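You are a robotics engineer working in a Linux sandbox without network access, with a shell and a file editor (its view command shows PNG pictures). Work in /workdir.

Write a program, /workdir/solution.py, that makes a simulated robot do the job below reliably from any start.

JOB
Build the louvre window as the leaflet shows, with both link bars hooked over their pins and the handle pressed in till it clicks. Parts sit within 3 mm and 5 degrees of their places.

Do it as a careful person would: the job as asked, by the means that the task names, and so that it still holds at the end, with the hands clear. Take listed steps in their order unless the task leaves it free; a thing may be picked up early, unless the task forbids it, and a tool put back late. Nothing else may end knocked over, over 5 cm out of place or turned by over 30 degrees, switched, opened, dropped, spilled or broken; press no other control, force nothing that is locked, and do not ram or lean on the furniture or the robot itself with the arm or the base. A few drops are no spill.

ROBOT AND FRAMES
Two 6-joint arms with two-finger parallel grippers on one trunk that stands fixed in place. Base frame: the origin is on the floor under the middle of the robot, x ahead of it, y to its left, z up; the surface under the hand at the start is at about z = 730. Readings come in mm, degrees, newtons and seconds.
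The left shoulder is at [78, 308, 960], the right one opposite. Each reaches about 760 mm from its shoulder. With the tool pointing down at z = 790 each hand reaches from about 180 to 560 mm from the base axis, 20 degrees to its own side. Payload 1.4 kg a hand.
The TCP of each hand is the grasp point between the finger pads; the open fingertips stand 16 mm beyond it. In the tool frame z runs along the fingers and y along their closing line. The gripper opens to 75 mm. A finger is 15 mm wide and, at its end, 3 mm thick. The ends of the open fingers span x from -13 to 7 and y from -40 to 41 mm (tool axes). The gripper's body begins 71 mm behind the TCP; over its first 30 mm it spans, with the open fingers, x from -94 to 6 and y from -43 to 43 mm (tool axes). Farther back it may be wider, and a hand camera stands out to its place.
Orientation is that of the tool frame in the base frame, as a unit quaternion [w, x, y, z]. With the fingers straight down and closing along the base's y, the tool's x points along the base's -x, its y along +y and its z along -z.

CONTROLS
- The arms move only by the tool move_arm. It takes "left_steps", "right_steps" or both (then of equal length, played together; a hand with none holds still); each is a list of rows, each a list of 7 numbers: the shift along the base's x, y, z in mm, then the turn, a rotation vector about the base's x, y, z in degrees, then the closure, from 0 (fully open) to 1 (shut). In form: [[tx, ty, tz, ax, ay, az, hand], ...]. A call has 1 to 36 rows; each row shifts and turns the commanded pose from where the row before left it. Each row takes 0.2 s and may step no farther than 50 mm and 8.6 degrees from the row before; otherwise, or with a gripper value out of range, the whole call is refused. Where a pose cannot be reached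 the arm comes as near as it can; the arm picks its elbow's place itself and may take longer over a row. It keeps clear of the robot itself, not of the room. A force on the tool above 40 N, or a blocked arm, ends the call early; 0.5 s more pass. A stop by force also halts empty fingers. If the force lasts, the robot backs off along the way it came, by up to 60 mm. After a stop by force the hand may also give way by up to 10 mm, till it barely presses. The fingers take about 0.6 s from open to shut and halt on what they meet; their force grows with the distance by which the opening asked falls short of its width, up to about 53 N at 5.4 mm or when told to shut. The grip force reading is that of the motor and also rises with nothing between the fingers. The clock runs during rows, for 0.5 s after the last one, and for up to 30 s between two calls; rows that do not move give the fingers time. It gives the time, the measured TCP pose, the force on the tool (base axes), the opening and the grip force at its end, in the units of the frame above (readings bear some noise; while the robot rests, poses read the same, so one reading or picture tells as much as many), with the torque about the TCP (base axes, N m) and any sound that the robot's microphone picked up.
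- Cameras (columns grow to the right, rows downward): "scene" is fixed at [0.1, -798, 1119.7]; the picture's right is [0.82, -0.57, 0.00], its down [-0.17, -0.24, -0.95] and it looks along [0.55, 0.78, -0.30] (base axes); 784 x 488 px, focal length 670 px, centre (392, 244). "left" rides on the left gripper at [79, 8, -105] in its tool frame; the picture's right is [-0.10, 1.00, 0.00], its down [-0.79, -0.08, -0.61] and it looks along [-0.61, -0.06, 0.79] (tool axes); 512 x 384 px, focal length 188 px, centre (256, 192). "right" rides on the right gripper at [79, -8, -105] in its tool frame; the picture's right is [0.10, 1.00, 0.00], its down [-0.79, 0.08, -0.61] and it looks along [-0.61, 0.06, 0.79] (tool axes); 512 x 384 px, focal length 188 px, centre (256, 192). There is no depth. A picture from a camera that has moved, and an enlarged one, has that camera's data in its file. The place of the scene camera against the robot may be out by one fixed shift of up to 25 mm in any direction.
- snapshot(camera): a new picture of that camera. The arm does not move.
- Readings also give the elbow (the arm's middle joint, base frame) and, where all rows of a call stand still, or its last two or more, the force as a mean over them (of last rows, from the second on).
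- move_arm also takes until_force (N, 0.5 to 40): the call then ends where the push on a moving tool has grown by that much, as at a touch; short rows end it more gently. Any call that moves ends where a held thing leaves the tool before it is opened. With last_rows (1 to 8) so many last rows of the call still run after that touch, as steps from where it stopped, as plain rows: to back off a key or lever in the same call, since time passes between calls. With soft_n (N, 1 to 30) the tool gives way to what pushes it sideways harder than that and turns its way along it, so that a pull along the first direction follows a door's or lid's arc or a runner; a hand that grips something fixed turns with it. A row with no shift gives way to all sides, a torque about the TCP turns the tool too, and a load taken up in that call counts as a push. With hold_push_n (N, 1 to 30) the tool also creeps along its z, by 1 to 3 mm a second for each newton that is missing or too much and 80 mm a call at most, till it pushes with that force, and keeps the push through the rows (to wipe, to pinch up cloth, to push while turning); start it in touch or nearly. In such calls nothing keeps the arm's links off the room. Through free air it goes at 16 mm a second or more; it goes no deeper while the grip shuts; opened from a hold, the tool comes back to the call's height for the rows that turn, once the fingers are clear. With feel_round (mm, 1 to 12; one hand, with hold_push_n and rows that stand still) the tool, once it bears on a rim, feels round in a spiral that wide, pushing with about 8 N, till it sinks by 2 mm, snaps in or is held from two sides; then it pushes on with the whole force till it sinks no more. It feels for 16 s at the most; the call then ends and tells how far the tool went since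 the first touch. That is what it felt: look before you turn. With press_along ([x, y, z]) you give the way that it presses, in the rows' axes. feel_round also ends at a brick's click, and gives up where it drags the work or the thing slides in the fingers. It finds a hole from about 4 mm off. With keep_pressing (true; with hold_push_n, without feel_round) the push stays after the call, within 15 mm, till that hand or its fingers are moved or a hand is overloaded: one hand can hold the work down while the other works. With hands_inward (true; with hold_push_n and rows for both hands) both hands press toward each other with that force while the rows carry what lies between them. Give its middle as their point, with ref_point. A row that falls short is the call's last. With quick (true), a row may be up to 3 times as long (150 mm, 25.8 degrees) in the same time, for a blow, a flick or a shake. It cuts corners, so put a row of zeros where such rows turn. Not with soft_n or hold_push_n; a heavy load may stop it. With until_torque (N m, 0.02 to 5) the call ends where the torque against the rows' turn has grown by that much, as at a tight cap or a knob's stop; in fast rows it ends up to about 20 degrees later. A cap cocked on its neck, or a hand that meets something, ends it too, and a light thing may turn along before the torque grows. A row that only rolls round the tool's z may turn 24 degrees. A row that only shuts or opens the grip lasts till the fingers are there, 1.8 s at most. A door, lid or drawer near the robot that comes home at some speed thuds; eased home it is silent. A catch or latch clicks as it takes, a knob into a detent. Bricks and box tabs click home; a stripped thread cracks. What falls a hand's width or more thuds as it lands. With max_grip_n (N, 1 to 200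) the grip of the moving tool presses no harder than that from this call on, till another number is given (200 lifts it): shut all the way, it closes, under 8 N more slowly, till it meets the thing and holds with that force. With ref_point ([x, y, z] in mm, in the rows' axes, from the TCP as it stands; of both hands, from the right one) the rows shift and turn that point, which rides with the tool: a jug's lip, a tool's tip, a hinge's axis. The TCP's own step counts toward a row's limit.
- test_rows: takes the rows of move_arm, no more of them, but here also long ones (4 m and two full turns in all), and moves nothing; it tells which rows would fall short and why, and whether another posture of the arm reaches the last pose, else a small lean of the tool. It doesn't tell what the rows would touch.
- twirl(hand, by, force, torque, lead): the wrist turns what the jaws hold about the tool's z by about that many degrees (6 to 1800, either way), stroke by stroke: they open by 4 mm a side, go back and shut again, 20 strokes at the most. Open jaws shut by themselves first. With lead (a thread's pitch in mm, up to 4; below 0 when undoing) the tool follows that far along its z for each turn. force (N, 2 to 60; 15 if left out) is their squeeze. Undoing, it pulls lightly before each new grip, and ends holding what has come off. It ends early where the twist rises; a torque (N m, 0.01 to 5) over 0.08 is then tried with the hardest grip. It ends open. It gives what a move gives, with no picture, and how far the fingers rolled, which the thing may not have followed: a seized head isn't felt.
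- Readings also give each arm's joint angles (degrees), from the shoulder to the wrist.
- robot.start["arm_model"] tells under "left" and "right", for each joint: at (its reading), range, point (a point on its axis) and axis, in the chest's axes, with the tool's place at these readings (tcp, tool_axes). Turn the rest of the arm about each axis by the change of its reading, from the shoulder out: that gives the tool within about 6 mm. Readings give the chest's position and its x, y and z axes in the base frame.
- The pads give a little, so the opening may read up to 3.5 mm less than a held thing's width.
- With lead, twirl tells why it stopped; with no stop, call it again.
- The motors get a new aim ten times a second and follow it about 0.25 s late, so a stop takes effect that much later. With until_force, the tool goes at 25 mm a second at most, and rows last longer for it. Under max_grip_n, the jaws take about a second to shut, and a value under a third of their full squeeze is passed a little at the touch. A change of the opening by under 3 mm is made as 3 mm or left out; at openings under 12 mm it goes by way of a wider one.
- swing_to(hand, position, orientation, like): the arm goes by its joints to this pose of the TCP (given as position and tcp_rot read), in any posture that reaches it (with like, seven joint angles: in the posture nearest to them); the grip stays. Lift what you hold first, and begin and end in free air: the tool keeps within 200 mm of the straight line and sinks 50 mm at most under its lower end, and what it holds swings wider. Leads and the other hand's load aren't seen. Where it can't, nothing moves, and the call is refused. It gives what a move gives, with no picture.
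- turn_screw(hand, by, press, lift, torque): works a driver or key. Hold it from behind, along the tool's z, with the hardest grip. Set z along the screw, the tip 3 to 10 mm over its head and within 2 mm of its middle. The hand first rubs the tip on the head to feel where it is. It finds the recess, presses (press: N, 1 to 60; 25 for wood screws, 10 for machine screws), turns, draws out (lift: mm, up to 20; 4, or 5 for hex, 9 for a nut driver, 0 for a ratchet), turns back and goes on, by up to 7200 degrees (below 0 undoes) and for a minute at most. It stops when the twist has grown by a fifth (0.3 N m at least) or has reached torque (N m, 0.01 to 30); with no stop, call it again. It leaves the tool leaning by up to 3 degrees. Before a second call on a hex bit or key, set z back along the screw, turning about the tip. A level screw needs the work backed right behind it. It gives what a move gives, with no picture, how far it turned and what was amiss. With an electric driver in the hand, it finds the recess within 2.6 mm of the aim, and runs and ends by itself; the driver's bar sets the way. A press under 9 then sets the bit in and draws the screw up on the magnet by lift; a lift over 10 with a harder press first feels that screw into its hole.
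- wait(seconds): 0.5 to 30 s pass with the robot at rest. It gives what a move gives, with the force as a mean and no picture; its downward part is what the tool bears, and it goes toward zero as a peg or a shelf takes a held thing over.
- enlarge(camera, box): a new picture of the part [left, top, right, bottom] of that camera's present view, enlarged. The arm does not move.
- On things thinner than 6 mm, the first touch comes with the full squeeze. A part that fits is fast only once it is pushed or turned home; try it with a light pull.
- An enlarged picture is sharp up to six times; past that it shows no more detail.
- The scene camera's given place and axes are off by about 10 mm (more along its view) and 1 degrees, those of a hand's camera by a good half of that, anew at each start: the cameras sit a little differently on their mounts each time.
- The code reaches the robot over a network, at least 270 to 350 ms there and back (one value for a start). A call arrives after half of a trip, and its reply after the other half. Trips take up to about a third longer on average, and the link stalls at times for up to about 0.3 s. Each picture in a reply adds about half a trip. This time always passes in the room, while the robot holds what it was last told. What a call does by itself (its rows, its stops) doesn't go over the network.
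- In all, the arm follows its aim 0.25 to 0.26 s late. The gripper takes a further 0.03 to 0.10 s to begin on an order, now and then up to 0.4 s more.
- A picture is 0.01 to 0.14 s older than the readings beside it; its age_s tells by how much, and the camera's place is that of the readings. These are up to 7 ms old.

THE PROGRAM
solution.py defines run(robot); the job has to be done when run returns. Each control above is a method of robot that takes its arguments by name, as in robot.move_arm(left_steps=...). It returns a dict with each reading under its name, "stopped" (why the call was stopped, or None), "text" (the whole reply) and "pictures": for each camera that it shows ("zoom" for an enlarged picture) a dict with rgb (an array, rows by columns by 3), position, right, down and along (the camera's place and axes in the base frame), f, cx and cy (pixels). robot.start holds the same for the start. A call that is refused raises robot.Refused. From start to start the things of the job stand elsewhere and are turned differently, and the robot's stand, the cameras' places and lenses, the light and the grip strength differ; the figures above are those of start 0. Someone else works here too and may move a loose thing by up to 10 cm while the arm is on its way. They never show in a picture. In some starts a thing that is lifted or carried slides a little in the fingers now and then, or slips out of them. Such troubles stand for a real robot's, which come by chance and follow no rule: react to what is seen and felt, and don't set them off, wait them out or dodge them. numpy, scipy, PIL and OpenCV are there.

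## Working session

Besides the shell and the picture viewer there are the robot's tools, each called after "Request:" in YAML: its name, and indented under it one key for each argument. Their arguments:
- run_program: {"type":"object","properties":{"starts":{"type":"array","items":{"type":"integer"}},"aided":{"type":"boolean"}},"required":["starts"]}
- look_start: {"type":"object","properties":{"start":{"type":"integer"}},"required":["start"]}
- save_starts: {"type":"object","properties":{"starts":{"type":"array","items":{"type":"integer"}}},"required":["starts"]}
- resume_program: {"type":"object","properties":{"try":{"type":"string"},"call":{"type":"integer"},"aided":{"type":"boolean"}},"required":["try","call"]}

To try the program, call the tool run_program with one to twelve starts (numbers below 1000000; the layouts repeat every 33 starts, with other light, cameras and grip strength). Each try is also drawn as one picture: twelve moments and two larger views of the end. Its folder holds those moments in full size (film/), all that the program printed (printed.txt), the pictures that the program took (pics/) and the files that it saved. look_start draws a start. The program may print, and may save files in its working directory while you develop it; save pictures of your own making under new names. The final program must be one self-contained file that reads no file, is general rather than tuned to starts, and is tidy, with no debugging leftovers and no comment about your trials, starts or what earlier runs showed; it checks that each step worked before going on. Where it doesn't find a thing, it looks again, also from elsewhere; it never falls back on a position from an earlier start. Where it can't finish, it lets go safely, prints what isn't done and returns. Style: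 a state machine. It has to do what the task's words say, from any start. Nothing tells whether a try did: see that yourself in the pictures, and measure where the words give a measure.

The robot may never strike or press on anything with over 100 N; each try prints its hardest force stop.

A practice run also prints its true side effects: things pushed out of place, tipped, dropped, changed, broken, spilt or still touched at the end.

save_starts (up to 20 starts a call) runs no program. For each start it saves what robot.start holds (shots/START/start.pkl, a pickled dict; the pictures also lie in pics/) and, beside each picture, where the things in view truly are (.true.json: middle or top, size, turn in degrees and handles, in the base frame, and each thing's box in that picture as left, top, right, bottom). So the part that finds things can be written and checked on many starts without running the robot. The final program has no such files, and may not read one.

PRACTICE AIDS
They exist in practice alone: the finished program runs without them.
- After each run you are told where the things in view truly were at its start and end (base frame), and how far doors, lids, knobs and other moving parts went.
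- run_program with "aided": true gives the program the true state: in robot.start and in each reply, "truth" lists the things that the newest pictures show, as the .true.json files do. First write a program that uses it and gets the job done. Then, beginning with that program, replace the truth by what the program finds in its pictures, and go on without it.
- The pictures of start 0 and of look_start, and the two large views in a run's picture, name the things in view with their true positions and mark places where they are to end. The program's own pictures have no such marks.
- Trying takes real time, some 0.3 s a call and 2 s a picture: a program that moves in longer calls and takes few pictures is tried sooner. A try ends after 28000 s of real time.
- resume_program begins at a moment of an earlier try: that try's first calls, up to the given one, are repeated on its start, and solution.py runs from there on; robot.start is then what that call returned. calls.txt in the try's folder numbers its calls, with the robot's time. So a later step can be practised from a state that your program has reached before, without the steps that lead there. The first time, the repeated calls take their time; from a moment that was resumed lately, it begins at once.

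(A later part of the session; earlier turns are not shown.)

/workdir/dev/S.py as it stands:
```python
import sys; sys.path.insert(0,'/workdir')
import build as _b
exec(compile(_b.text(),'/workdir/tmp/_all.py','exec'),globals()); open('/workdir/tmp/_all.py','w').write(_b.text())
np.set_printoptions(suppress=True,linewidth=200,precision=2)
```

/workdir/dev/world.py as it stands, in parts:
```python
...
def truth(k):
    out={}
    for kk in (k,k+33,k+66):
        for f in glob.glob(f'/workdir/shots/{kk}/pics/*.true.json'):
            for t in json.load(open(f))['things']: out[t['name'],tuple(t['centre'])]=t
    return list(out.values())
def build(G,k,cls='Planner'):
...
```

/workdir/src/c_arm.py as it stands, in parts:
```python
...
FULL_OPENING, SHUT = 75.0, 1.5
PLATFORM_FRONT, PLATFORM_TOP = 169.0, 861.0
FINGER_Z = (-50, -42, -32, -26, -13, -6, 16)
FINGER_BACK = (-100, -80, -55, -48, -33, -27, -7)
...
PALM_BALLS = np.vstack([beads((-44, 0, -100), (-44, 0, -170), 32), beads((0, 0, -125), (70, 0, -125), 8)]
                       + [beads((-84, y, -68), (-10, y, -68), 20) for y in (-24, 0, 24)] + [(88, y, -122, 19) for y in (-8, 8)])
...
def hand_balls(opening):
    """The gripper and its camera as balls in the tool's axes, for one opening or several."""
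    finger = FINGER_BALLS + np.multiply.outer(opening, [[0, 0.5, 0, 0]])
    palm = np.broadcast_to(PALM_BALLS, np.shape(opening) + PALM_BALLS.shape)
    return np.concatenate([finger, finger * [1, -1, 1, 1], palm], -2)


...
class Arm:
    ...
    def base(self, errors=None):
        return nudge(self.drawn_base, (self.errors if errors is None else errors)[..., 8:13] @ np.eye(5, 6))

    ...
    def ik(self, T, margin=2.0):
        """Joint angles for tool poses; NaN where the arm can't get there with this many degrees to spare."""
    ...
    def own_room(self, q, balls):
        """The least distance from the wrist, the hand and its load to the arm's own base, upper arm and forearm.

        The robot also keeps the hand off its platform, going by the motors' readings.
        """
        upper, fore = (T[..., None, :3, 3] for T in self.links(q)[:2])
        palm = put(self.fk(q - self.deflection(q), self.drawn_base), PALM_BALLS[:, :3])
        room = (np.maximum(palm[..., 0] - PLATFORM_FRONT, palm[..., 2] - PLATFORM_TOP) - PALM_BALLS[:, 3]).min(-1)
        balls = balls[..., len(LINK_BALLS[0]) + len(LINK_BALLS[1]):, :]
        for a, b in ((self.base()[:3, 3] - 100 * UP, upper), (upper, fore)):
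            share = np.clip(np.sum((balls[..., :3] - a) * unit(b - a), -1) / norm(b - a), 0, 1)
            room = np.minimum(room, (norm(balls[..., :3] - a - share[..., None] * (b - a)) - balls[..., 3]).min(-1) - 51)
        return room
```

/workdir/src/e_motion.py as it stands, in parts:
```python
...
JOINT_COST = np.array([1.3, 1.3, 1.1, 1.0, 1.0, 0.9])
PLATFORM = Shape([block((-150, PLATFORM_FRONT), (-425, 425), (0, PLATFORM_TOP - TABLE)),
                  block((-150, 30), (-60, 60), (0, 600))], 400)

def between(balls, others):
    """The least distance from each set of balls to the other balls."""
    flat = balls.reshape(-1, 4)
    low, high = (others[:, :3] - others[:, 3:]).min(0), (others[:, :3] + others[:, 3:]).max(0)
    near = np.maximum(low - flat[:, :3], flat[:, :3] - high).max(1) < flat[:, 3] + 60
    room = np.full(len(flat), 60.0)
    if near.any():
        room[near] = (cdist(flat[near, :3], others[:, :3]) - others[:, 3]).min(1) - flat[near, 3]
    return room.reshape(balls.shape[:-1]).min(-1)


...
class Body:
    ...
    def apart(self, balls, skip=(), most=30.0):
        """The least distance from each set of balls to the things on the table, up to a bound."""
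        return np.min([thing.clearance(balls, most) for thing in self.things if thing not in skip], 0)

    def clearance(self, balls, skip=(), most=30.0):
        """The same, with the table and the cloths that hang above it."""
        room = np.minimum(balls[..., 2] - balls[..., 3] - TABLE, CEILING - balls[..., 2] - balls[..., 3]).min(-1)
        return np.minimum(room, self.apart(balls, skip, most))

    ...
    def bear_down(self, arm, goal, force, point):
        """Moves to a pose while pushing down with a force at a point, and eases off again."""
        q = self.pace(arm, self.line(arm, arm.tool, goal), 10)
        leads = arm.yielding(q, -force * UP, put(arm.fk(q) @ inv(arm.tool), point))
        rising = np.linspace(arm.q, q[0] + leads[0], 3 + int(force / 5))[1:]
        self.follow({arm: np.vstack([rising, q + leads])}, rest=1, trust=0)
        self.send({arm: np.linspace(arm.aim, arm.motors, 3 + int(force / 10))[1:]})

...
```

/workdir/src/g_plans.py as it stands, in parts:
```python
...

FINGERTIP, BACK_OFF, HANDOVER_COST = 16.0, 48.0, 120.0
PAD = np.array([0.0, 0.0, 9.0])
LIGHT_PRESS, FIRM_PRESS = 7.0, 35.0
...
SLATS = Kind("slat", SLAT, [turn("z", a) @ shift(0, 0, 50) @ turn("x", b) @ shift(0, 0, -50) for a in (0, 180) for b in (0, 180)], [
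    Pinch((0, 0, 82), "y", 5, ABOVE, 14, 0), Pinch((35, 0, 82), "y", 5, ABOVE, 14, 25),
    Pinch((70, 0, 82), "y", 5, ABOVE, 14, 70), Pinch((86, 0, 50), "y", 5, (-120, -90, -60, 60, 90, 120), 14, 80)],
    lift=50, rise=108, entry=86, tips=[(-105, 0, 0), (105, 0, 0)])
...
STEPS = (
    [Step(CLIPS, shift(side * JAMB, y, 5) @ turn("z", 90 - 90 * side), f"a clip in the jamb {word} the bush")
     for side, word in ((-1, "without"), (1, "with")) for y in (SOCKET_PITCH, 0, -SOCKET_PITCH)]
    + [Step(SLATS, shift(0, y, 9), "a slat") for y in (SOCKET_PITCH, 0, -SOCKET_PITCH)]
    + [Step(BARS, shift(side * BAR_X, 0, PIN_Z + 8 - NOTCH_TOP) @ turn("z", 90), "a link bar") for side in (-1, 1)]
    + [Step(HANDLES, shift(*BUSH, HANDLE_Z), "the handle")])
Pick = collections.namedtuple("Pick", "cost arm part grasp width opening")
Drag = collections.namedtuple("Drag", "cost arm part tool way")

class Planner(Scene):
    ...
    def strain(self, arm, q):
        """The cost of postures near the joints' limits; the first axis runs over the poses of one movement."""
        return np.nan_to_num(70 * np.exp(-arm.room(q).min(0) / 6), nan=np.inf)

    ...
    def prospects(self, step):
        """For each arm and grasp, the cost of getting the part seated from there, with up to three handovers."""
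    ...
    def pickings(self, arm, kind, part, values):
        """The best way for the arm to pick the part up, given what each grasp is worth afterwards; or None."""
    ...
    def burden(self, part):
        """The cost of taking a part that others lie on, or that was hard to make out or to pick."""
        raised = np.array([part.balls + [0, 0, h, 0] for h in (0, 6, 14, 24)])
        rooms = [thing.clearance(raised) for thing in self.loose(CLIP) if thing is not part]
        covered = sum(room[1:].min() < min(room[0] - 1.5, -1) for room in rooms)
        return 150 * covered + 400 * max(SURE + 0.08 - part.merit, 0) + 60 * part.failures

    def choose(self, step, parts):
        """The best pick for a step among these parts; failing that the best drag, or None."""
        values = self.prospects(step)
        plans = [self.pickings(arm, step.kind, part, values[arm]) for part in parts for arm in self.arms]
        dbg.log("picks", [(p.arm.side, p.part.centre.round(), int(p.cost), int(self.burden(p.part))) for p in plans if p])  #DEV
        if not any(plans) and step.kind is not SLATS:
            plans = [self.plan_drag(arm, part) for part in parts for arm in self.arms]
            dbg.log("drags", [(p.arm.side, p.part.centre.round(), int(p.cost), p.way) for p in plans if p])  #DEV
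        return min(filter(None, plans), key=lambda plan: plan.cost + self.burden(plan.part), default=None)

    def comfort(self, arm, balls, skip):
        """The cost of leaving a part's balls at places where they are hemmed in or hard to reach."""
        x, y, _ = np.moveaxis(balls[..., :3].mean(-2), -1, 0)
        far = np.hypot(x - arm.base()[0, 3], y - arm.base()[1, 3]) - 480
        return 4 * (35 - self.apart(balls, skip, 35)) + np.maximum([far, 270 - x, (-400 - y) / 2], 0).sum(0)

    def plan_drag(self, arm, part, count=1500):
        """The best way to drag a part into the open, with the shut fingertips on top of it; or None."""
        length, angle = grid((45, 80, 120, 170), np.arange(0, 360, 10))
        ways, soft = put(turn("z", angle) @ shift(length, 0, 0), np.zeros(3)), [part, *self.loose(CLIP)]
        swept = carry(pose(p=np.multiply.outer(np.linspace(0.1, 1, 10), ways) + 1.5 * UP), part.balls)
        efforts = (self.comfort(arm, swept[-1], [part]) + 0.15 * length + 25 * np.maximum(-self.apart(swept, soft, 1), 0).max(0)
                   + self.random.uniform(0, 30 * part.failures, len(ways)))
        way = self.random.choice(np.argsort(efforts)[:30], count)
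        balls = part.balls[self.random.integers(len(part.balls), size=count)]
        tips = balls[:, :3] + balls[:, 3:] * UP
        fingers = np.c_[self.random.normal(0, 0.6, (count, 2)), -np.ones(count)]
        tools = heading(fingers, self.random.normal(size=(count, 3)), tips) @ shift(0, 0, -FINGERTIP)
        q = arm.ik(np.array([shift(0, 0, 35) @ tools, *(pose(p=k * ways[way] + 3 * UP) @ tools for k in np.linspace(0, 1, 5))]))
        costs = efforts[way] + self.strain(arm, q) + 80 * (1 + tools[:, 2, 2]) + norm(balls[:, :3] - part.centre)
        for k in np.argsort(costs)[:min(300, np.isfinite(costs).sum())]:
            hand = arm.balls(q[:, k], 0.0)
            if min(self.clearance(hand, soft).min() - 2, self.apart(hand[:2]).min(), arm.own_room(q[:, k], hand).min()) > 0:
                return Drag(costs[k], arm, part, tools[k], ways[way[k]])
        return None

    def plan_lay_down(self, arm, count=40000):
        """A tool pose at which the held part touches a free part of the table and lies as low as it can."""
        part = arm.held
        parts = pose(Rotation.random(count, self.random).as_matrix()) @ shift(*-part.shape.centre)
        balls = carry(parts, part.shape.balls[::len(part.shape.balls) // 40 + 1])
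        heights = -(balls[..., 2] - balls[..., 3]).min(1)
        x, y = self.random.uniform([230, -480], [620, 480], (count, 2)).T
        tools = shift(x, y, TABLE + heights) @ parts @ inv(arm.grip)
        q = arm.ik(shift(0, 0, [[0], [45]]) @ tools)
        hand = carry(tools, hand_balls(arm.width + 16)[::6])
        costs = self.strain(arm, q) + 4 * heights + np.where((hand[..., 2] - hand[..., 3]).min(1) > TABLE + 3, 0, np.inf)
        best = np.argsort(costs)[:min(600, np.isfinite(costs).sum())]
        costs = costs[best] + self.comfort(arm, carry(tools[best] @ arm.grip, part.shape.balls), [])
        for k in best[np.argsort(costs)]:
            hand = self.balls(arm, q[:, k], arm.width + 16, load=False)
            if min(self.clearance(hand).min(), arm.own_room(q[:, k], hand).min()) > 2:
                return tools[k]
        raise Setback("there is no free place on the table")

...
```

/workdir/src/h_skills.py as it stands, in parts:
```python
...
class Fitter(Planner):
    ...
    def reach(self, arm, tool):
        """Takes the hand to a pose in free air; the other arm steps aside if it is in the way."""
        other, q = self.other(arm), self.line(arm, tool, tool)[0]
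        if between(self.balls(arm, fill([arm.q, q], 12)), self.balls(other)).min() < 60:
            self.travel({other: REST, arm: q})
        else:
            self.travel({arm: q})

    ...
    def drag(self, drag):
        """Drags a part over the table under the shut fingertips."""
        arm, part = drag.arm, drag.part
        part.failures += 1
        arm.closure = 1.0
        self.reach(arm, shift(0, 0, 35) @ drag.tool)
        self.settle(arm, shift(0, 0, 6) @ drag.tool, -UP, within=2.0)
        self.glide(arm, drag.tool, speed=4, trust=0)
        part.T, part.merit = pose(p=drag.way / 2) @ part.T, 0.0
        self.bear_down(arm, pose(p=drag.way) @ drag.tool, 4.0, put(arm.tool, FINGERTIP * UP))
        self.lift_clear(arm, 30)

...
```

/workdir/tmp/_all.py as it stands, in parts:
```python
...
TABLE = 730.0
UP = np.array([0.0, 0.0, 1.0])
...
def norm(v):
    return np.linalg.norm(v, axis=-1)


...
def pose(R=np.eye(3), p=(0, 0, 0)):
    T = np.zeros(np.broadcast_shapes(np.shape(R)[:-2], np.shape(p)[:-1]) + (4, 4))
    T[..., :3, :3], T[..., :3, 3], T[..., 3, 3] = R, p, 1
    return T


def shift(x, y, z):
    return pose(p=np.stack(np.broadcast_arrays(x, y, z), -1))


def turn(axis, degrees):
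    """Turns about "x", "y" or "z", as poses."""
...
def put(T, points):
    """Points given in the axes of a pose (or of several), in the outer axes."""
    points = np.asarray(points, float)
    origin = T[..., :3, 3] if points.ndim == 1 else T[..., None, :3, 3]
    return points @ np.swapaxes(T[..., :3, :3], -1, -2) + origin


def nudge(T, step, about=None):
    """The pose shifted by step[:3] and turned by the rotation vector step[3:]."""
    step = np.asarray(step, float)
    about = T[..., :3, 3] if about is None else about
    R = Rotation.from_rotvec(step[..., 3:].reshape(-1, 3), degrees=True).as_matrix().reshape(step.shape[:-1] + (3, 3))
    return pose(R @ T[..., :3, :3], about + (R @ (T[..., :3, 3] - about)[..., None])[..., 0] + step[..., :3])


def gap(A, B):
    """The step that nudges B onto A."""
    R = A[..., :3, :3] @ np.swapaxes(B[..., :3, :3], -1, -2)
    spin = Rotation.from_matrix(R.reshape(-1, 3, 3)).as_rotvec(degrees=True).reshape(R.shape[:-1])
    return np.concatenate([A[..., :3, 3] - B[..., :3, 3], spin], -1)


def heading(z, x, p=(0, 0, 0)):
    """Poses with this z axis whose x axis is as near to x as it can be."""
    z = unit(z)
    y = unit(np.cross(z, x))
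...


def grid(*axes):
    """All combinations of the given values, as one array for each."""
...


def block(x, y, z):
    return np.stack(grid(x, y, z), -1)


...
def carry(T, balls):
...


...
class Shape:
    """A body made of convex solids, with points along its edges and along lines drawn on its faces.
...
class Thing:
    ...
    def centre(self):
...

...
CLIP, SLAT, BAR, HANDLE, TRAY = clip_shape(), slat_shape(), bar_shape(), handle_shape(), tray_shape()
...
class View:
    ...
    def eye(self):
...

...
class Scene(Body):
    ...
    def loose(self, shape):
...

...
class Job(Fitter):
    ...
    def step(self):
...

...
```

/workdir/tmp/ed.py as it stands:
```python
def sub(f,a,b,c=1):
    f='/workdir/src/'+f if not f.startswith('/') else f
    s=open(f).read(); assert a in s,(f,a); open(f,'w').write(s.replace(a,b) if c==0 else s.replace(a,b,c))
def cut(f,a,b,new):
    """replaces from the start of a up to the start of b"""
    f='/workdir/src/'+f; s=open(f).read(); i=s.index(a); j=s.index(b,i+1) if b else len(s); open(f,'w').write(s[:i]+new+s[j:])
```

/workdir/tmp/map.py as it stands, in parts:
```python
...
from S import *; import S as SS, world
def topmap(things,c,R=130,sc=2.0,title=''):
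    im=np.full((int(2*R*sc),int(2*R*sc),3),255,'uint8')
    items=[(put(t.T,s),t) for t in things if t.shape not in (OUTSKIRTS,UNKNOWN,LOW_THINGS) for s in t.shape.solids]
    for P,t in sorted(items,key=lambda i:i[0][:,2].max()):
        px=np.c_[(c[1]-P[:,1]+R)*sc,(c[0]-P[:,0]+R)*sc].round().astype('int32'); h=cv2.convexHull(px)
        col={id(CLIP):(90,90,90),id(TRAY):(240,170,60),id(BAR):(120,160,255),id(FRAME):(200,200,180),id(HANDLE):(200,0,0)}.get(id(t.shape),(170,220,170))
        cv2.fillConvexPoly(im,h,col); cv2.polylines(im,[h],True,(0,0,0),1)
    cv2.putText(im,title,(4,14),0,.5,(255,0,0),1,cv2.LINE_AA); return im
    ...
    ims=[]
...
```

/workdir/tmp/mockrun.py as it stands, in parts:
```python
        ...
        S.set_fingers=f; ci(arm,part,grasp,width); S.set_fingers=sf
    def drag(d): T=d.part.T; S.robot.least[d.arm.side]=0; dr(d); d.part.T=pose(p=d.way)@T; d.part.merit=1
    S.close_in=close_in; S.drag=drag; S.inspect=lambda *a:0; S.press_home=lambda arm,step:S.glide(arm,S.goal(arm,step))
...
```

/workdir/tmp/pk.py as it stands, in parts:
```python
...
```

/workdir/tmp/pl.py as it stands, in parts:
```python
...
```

```bash
cd /workdir
python - <<'E'
import sys; sys.path.insert(0,'tmp')
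from ed import *
sub('c_arm.py',"PLATFORM_FRONT, PLATFORM_TOP = 169.0, 861.0\n","PLATFORM_CORNER = np.array([169.0, 425.0, 861.0])\n")
sub('c_arm.py',"room = (np.maximum(palm[..., 0] - PLATFORM_FRONT, palm[..., 2] - PLATFORM_TOP) - PALM_BALLS[:, 3]).min(-1)",
"room = ((np.abs(palm) - PLATFORM_CORNER).max(-1) - PALM_BALLS[:, 3]).min(-1)")
cut('e_motion.py',"PLATFORM = Shape(","def between",'''PLATFORM = Shape([block((-1, 1), (-1, 1), (TABLE / PLATFORM_CORNER[2], 1)) * PLATFORM_CORNER - TABLE * UP,
                  block((-150, 30), (-60, 60), (0, 600))], 400)


''')
sub('g_plans.py','"cost arm part tool way")','"cost arm part tool motion")')
cut('g_plans.py',"    def choose(self","    def plan_lay_down",'''    def choose(self, step, parts):
        """The best pick for a step among these parts, or a drag that makes a better one possible; or None."""
        def cost(plan):
            return plan.cost + self.burden(plan.part) if plan else np.inf

        values, pairs = self.prospects(step), list(itertools.product(self.arms, parts))
        plans = [self.pickings(arm, step.kind, part, values[arm]) for arm, part in pairs]
        dbg.log("picks", [(p.arm.side, p.part.centre.round(), int(p.cost), int(self.burden(p.part))) for p in plans if p])  #DEV
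        if step.kind is not SLATS and all(not plan or plan.cost > values[plan.arm].min() + DRAG_COST for plan in plans):
            plans += [self.plan_drag(arm, step.kind, part, values[arm]) for arm, part in pairs]
            dbg.log("drags", [(p.arm.side, p.part.centre.round(), int(p.cost), gap(p.motion @ p.tool, p.tool)[[0, 1, 5]]) for p in plans[len(pairs):] if p])  #DEV
        return min(plans, key=cost, default=None)

    def comfort(self, arm, balls, skip):
        """The cost of leaving a part's balls at places where they are hemmed in or hard to reach."""
        x, y, _ = np.moveaxis(balls[..., :3].mean(-2), -1, 0)
        far = np.hypot(x - arm.base()[0, 3], y - arm.base()[1, 3]) - 480
        return 4 * (35 - self.apart(balls, skip, 35)) + np.maximum([far, 270 - x, (-400 - y) / 2], 0).sum(0)

    def hardship(self, arm, kind, part, values, motions):
        """Roughly what it would cost to pick a part up after each of these motions over the table."""
        tools = part.T @ kind.grasps
        index = np.flatnonzero((tools[:, 2, 2] < -0.75) & (np.abs(tools[:, 2, 1]) < 0.3))
        tools = shift(0, 0, 8) @ motions[:, None] @ tools[index]
        costs = values[index] + self.strain(arm, arm.ik(np.array([tools, tools @ shift(0, 0, -BACK_OFF)])))
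        near = np.nonzero(np.isfinite(costs))
        costs[near] += 25 * (6 - self.apart(carry(tools[near], hand_balls(kind.widths[index[near[1]]] + 20)[:, ::3]), [part], 6))
        return costs.min(1, initial=700)

    def plan_drag(self, arm, kind, part, values, count=8000):
        """The best way to drag and turn a part into the open, with the shut fingertips on top of it; or None."""
        length, angle, spin = grid((25, 45, 80, 120, 170), np.arange(0, 360, 10), (-50, -25, 0, 25, 50))
        steps = np.c_[put(turn("z", angle) @ shift(length, 0, 0), np.zeros(3)), np.outer(spin, UP)]
        paths, soft = nudge(np.eye(4), np.multiply.outer(np.linspace(0, 1, 9), steps), part.centre), [part, *self.loose(CLIP)]
        swept = carry(paths[1:], part.balls[::len(part.balls) // 40 + 1] + [0, 0, 1.5, 0])
        efforts = (0.4 * self.comfort(arm, swept[-1], [part]) + 0.25 * length + 0.3 * np.abs(spin)
                   + 40 * np.maximum(-self.apart(swept, soft, 1), 0).max(0) + self.random.uniform(0, 30 * part.failures, len(spin)))
        best = np.argsort(efforts)[:300]
        efforts = efforts[best] + self.hardship(arm, kind, part, values, paths[-1, best])
        some = self.random.choice(np.argsort(efforts)[:40], count)
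        paths, balls = paths[::2, best[some]], part.balls[self.random.integers(len(part.balls), size=count)]
        fingers = np.c_[self.random.normal(size=(count, 2)) * self.random.uniform(0, 1.5, (count, 1)), -np.ones(count)]
        tools = heading(fingers, self.random.normal(size=(count, 3)), balls[:, :3] + balls[:, 3:] * UP) @ shift(0, 0, -FINGERTIP)
        q = arm.ik(np.array([shift(0, 0, 35) @ tools, *(shift(0, 0, 3) @ paths @ tools)]))
        costs = efforts[some] + self.strain(arm, q) + 80 * (1 + tools[:, 2, 2]) + norm(balls[:, :3] - part.centre)
        for k in np.argsort(costs)[:min(300, np.isfinite(costs).sum())]:
            hand = arm.balls(q[:, k], 0.0)
            if min(self.clearance(hand, soft).min() - 2, self.apart(hand[:2]).min(), arm.own_room(q[:, k], hand).min() - 8) > 0:
                return Drag(costs[k] + DRAG_COST / 2, arm, part, tools[k], paths[-1, k])
        return None

''')
sub('g_plans.py',"FINGERTIP, BACK_OFF, HANDOVER_COST = 16.0, 48.0, 120.0\n","FINGERTIP, BACK_OFF = 16.0, 48.0\nHANDOVER_COST, DRAG_COST = 120.0, 300.0\n")
sub('h_skills.py',"""        part.T, part.merit = pose(p=drag.way / 2) @ part.T, 0.0
        self.bear_down(arm, pose(p=drag.way) @ drag.tool, 4.0, put(arm.tool, FINGERTIP * UP))
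""","""        part.T, part.merit = drag.motion @ part.T, 0.0
        self.bear_down(arm, drag.motion @ drag.tool, 4.0, put(arm.tool, FINGERTIP * UP))
""")
sub('/workdir/tmp/mockrun.py',"d.part.T=pose(p=d.way)@T","d.part.T=d.motion@T")
E
cat > tmp/pk3.py <<'E'
import sys,time,os; sys.path.insert(0,'dev')
from S import *; import S as SS, world
np.set_printoptions(suppress=True,precision=0,linewidth=200)
dbg.G=vars(SS); dbg.log=lambda *a:0
for k in map(int,sys.argv[1:]):
    S=world.build(vars(SS),k,'Job'); out=[]; t0=time.time()
    for st in STEPS[:len(S.loose(CLIP))]:
        for n in range(5):
            p=S.choose(st,S.loose(CLIP))
            if isinstance(p,Drag):
                out.append('[%s drag %s %s c%d]'%(p.arm.side[0],p.part.centre[:2],gap(p.motion@p.tool,p.tool)[[0,1,5]],p.cost)); p.part.T=p.motion@p.part.T; p.part.failures+=1
            elif p: out.append('%s%d/%d'%(p.arm.side[0],p.cost,p.width)); p.part.T=S.frame.T@st.seat; p.part.seat=st.seat; break
            else: out.append('NONE %s'%[c.centre for c in S.loose(CLIP)]); break
    print(k,' '.join(out),'%ds'%(time.time()-t0),flush=True)
E
(timeout 560 python tmp/pk3.py 1 3 5 11 13 20 > tmp/o1.txt 2>&1 &) ; timeout 560 python tmp/pk3.py 23 25 26 28 30 32 > tmp/o2.txt 2>&1; sleep 15; cat tmp/o1.txt tmp/o2.txt
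```

```text
1 r149/32 r134/32 r133/32 r281/19 r246/32 [r drag [ 461. -205.] [-170.    0.    0.] c413] r164/32 41s
3 r133/32 r130/32 r143/32 r207/32 r196/32 [r drag [ 640. -220.] [ -94. -152.  -50.] c415] r165/32 33s
5 r154/32 r92/12 r140/32 r233/32 r328/19 [r drag [ 764. -244.] [ -87. -161.   25.] c595] r295/32 36s
11 r135/32 r167/32 r167/32 r222/32 r259/32 [r drag [ 546. -222.] [ 82.  15. -25.] c466] r176/32 34s
13 r146/32 r163/32 r167/32 r231/32 r296/30 r380/30 33s
20 r134/32 r130/32 r171/32 r178/32 r219/32 [r drag [ 681. -138.] [-76. -87. -50.] c470] r172/32 45s
23 r137/32 r136/32 r136/32 r202/32 r302/30 [r drag [ 462. -198.] [ 0. 45. -0.] c368] l160/32 64s
25 r140/32 r130/32 r147/32 r195/32 [r drag [ 714. -187.] [ -83. -158.   25.] c455] r215/32 25s
26 l112/30 r134/32 r135/32 r227/32 [r drag [ 606. -241.] [-124.   -1.   25.] c529] r184/32 [r drag [ 734. -223.] [-29. -34.   0.] c573] r361/30 41s
28 l62/12 r133/32 r136/32 l175/32 r317/30 [r drag [ 521. -156.] [ 0. 45. -0.] c398] l179/32 49s
30 r136/32 r161/32 r234/32 [r drag [ 621. -141.] [-30. -34. -50.] c375] r176/32 r356/30 [r drag [493. -53.] [124. -10.  25.] c416] r161/32 67s
32 r91/30 r147/32 r139/32 r347/32 r300/32 [r drag [ 645. -275.] [42. 15.  0.] c957] [r drag [ 687. -260.] [  4. -25.   0.] c947] [r drag [ 692. -284.] [-16.  20.  25.] c980] [r drag [ 676. -265.] [23. -9. -0.] c963] [r drag [ 699. -274.] [ 0. 25.  0.] c968] 30s
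```

```bash
cd /workdir; sed -i 's/def topmap(things,c,R=130,sc=2.0/def topmap(things,c,R=260,sc=1.2/' tmp/map.py; python tmp/map.py 32,560,-275; python - <<'E'
import sys; sys.path.insert(0,'/workdir/dev')
import world
for t in world.truth(32):
    if any(w in t['name'] for w in ('louvre','clip','bar','slat')): print(t['name'],t['centre'],t['yaw'],t['tilt'],t.get('size'))
E
ls runs/014_start32/
```

```text
louvre frame [479.0, -64.0, 761.0] -88.0 0 [300.0, 306.0, 62.0]
glass slat [512.0, 250.0, 786.0] 0.0 0 [211.0, 5.0, 100.0]
glass slat [512.0, 195.0, 786.0] 0.0 0 [211.0, 5.0, 100.0]
glass slat [512.0, 140.0, 786.0] 0.0 0 [211.0, 5.0, 100.0]
slat clip [487.0, -295.0, 781.0] 142.0 0 [33.0, 16.0, 90.0]
slat clip [554.0, -518.0, 738.0] 34.0 90 [33.0, 16.0, 90.0]
slat clip [645.0, -275.0, 741.0] 161.0 90 [33.0, 16.0, 90.0]
slat clip [522.0, -294.0, 752.0] -87.0 90 [33.0, 16.0, 90.0]
slat clip [342.0, -320.0, 738.0] -141.0 90 [33.0, 16.0, 90.0]
slat clip [641.0, -364.0, 741.0] 88.0 90 [33.0, 16.0, 90.0]
link bar [512.0, -397.0, 748.0] -90.0 0 [4.0, 216.0, 24.0]
link bar [512.0, -437.0, 748.0] -90.0 0 [4.0, 216.0, 24.0]
louvre handle [604.0, -307.0, 776.0] 90.0 0 [18.0, 18.0, 79.0]
calls.txt
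data.pkl
film
film.png
out.txt
pics
printed.txt
solution.py
```

View /workdir/tmp/s1.png

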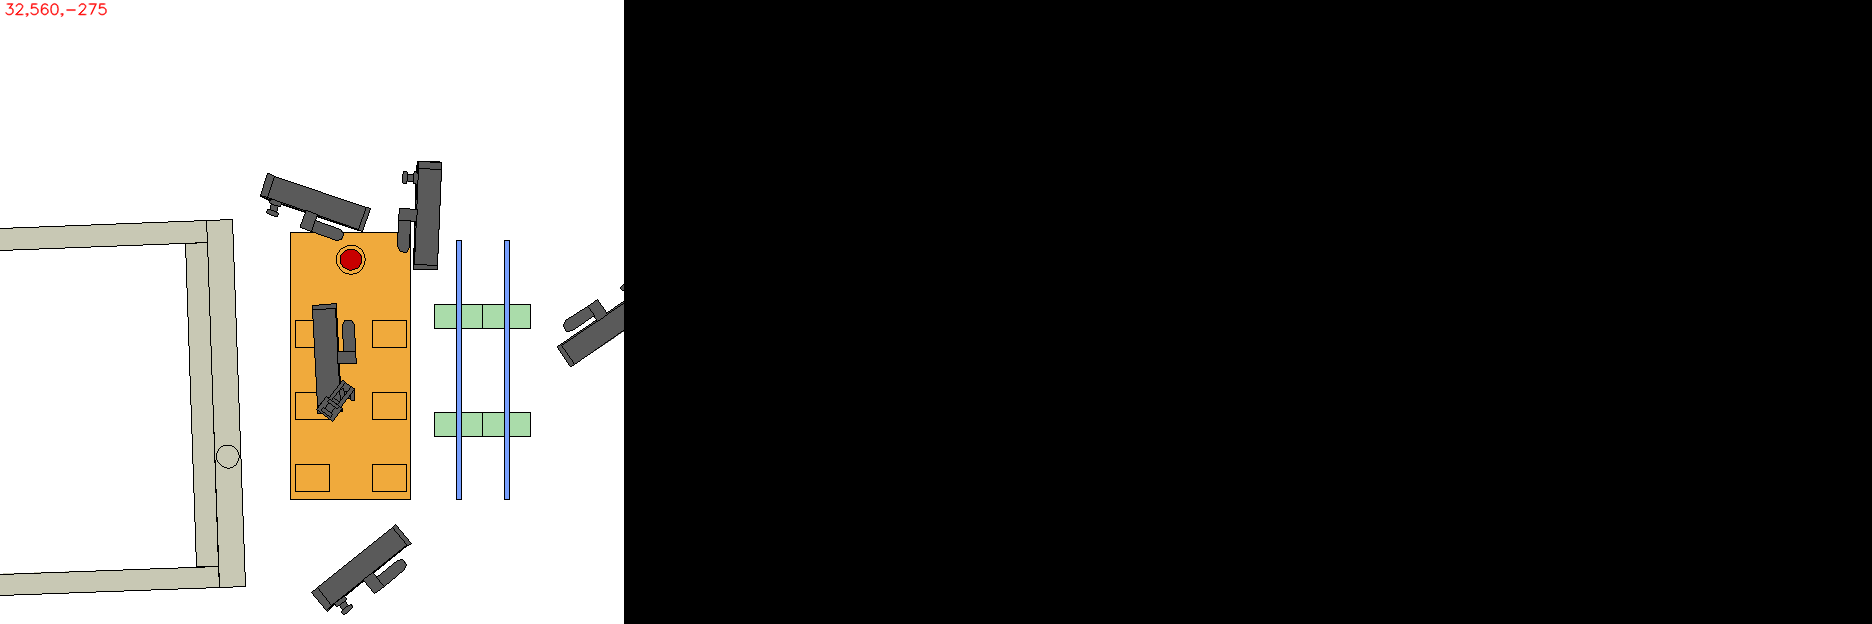

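```bash
cd /workdir; python - <<'E'
import sys; sys.path.insert(0,'tmp')
from ed import *
cut('g_plans.py',"    def plan_drag(","        some = self.random.choice(",'''    def drags(self, arm, kind, part, values):
        """Paths along which a part can be dragged, and what each costs till the part is picked up, with more drags or none."""
        x, y, spin = grid(np.arange(-175, 176, 25), np.arange(-175, 176, 25), np.arange(-75, 76, 25))
        steps, marks = np.c_[x, y, 0 * x, np.outer(spin, UP)], np.c_[x, y, spin]
        paths = nudge(np.eye(4), np.multiply.outer(np.linspace(0, 1, 9), steps), part.centre)
        swept = carry(paths[1:], part.balls[::len(part.balls) // 40 + 1] + [0, 0, 1.5, 0])
        bumps = 40 * np.maximum(-self.apart(swept, [part, *self.loose(CLIP)], 1), 0)
        places = 0.4 * self.comfort(arm, swept[-1], [part]) + bumps[-1]
        direct = later = places + self.hardship(arm, kind, part, values, paths[-1])
        hops = cdist(marks, marks)
        hops = np.where(hops < 40, 0.25 * hops + 0.2 * places, np.inf)
        for _ in range(12):
            later = np.minimum(later, (hops + later).min(1))
        costs = np.minimum(direct, later + DRAG_COST / 2) + bumps.max(0) + 0.15 * norm(marks)
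        return paths[:, norm(marks) > 0], costs[norm(marks) > 0]

    def plan_drag(self, arm, kind, part, values, count=12000):
        """The best way to drag and turn a part into the open, with the shut fingertips on top of it; or None."""
        paths, efforts = self.drags(arm, kind, part, values)
        efforts += self.random.uniform(0, 30 * part.failures, len(efforts))
''')
sub('g_plans.py',"""        some = self.random.choice(np.argsort(efforts)[:40], count)
        paths, balls = paths[::2, best[some]],""","""        some = np.argsort(efforts)[(300 * self.random.random(count) ** 3).astype(int)]
        paths, balls = paths[::2, some],""")
sub('g_plans.py',"""            if min(self.clearance(hand, soft).min() - 2, self.apart(hand[:2]).min(), arm.own_room(q[:, k], hand).min() - 8) > 0:
""","""            if min(self.clearance(hand, [part, *self.loose(CLIP)]).min() - 2, self.apart(hand[:2]).min(),
                   arm.own_room(q[:, k], hand).min() - 8) > 0:
""")
sub('g_plans.py',"for k in np.argsort(costs)[:min(300, np.isfinite(costs).sum())]:\n            hand = arm.balls(q[:, k], 0.0)","for k in np.argsort(costs)[:min(500, np.isfinite(costs).sum())]:\n            hand = arm.balls(q[:, k], 0.0)")
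E
(timeout 560 python tmp/pk3.py 1 3 5 11 13 20 > tmp/o1.txt 2>&1 &) ; timeout 560 python tmp/pk3.py 32 23 25 26 28 30  > tmp/o2.txt 2>&1; sleep 15; cat tmp/o1.txt tmp/o2.txt
```

```text
1 r149/32 r134/32 r133/32 r281/19 r246/32 [r drag [ 461. -205.] [-150.    0.    0.] c388] l150/32 43s
3 r133/32 r130/32 r143/32 r207/32 r196/32 [r drag [ 640. -220.] [ -90. -179.  -75.] c359] r154/32 37s
5 r154/32 r92/12 r140/32 r233/32 r328/19 NONE [array([ 764., -244.,  738.])] 51s
11 r135/32 r167/32 r167/32 r222/32 r259/32 [r drag [ 546. -222.] [105.  30. -25.] c443] r165/32 34s
13 r146/32 r163/32 r167/32 r231/32 r296/30 r380/30 37s
20 r134/32 r130/32 r171/32 r178/32 r219/32 [r drag [ 681. -138.] [-116. -170.  -50.] c366] r153/32 36s
32 r91/30 r147/32 r139/32 r347/32 r300/32 [r drag [ 645. -275.] [ 74. -57. -50.] c745] [r drag [ 745. -350.] [-138. -166.  -50.] c485] r207/32 48s
23 r137/32 r136/32 r136/32 r202/32 r302/30 [r drag [ 462. -198.] [  0. -50.   0.] c390] r179/19 61s
25 r140/32 r130/32 r147/32 r195/32 [r drag [ 714. -187.] [-142. -212.   50.] c398] r170/32 25s
26 l112/30 r134/32 r135/32 r227/32 [r drag [ 734. -223.] [-100. -175.    0.] c469] r238/32 [r drag [ 606. -241.] [-150.   22.   75.] c533] r160/32 42s
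28 l62/12 r133/32 r136/32 l175/32 r317/30 [r drag [ 521. -156.] [ 0. 50.  0.] c377] r162/32 53s
30 r136/32 r161/32 r234/32 [r drag [ 621. -141.] [ -80. -153.  -75.] c343] r166/32 r356/30 [r drag [493. -53.] [105. -18.  50.] c404] r162/32 68s
```

```bash
cd /workdir && ls && wc -l src/*.py
```

```text
build.py
dev
pics
probe1.py
probe2.py
probe3.py
probe4.py
probe5.py
probe6.py
probe7.py
runs
shots
solution.py
src
start0
tmp
   251 src/a_geometry.py
   100 src/b_models.py
   182 src/c_arm.py
   432 src/d_vision.py
   360 src/e_motion.py
   293 src/f_scene.py
   276 src/g_plans.py
   262 src/h_skills.py
   166 src/i_machine.py
  2322 total
```

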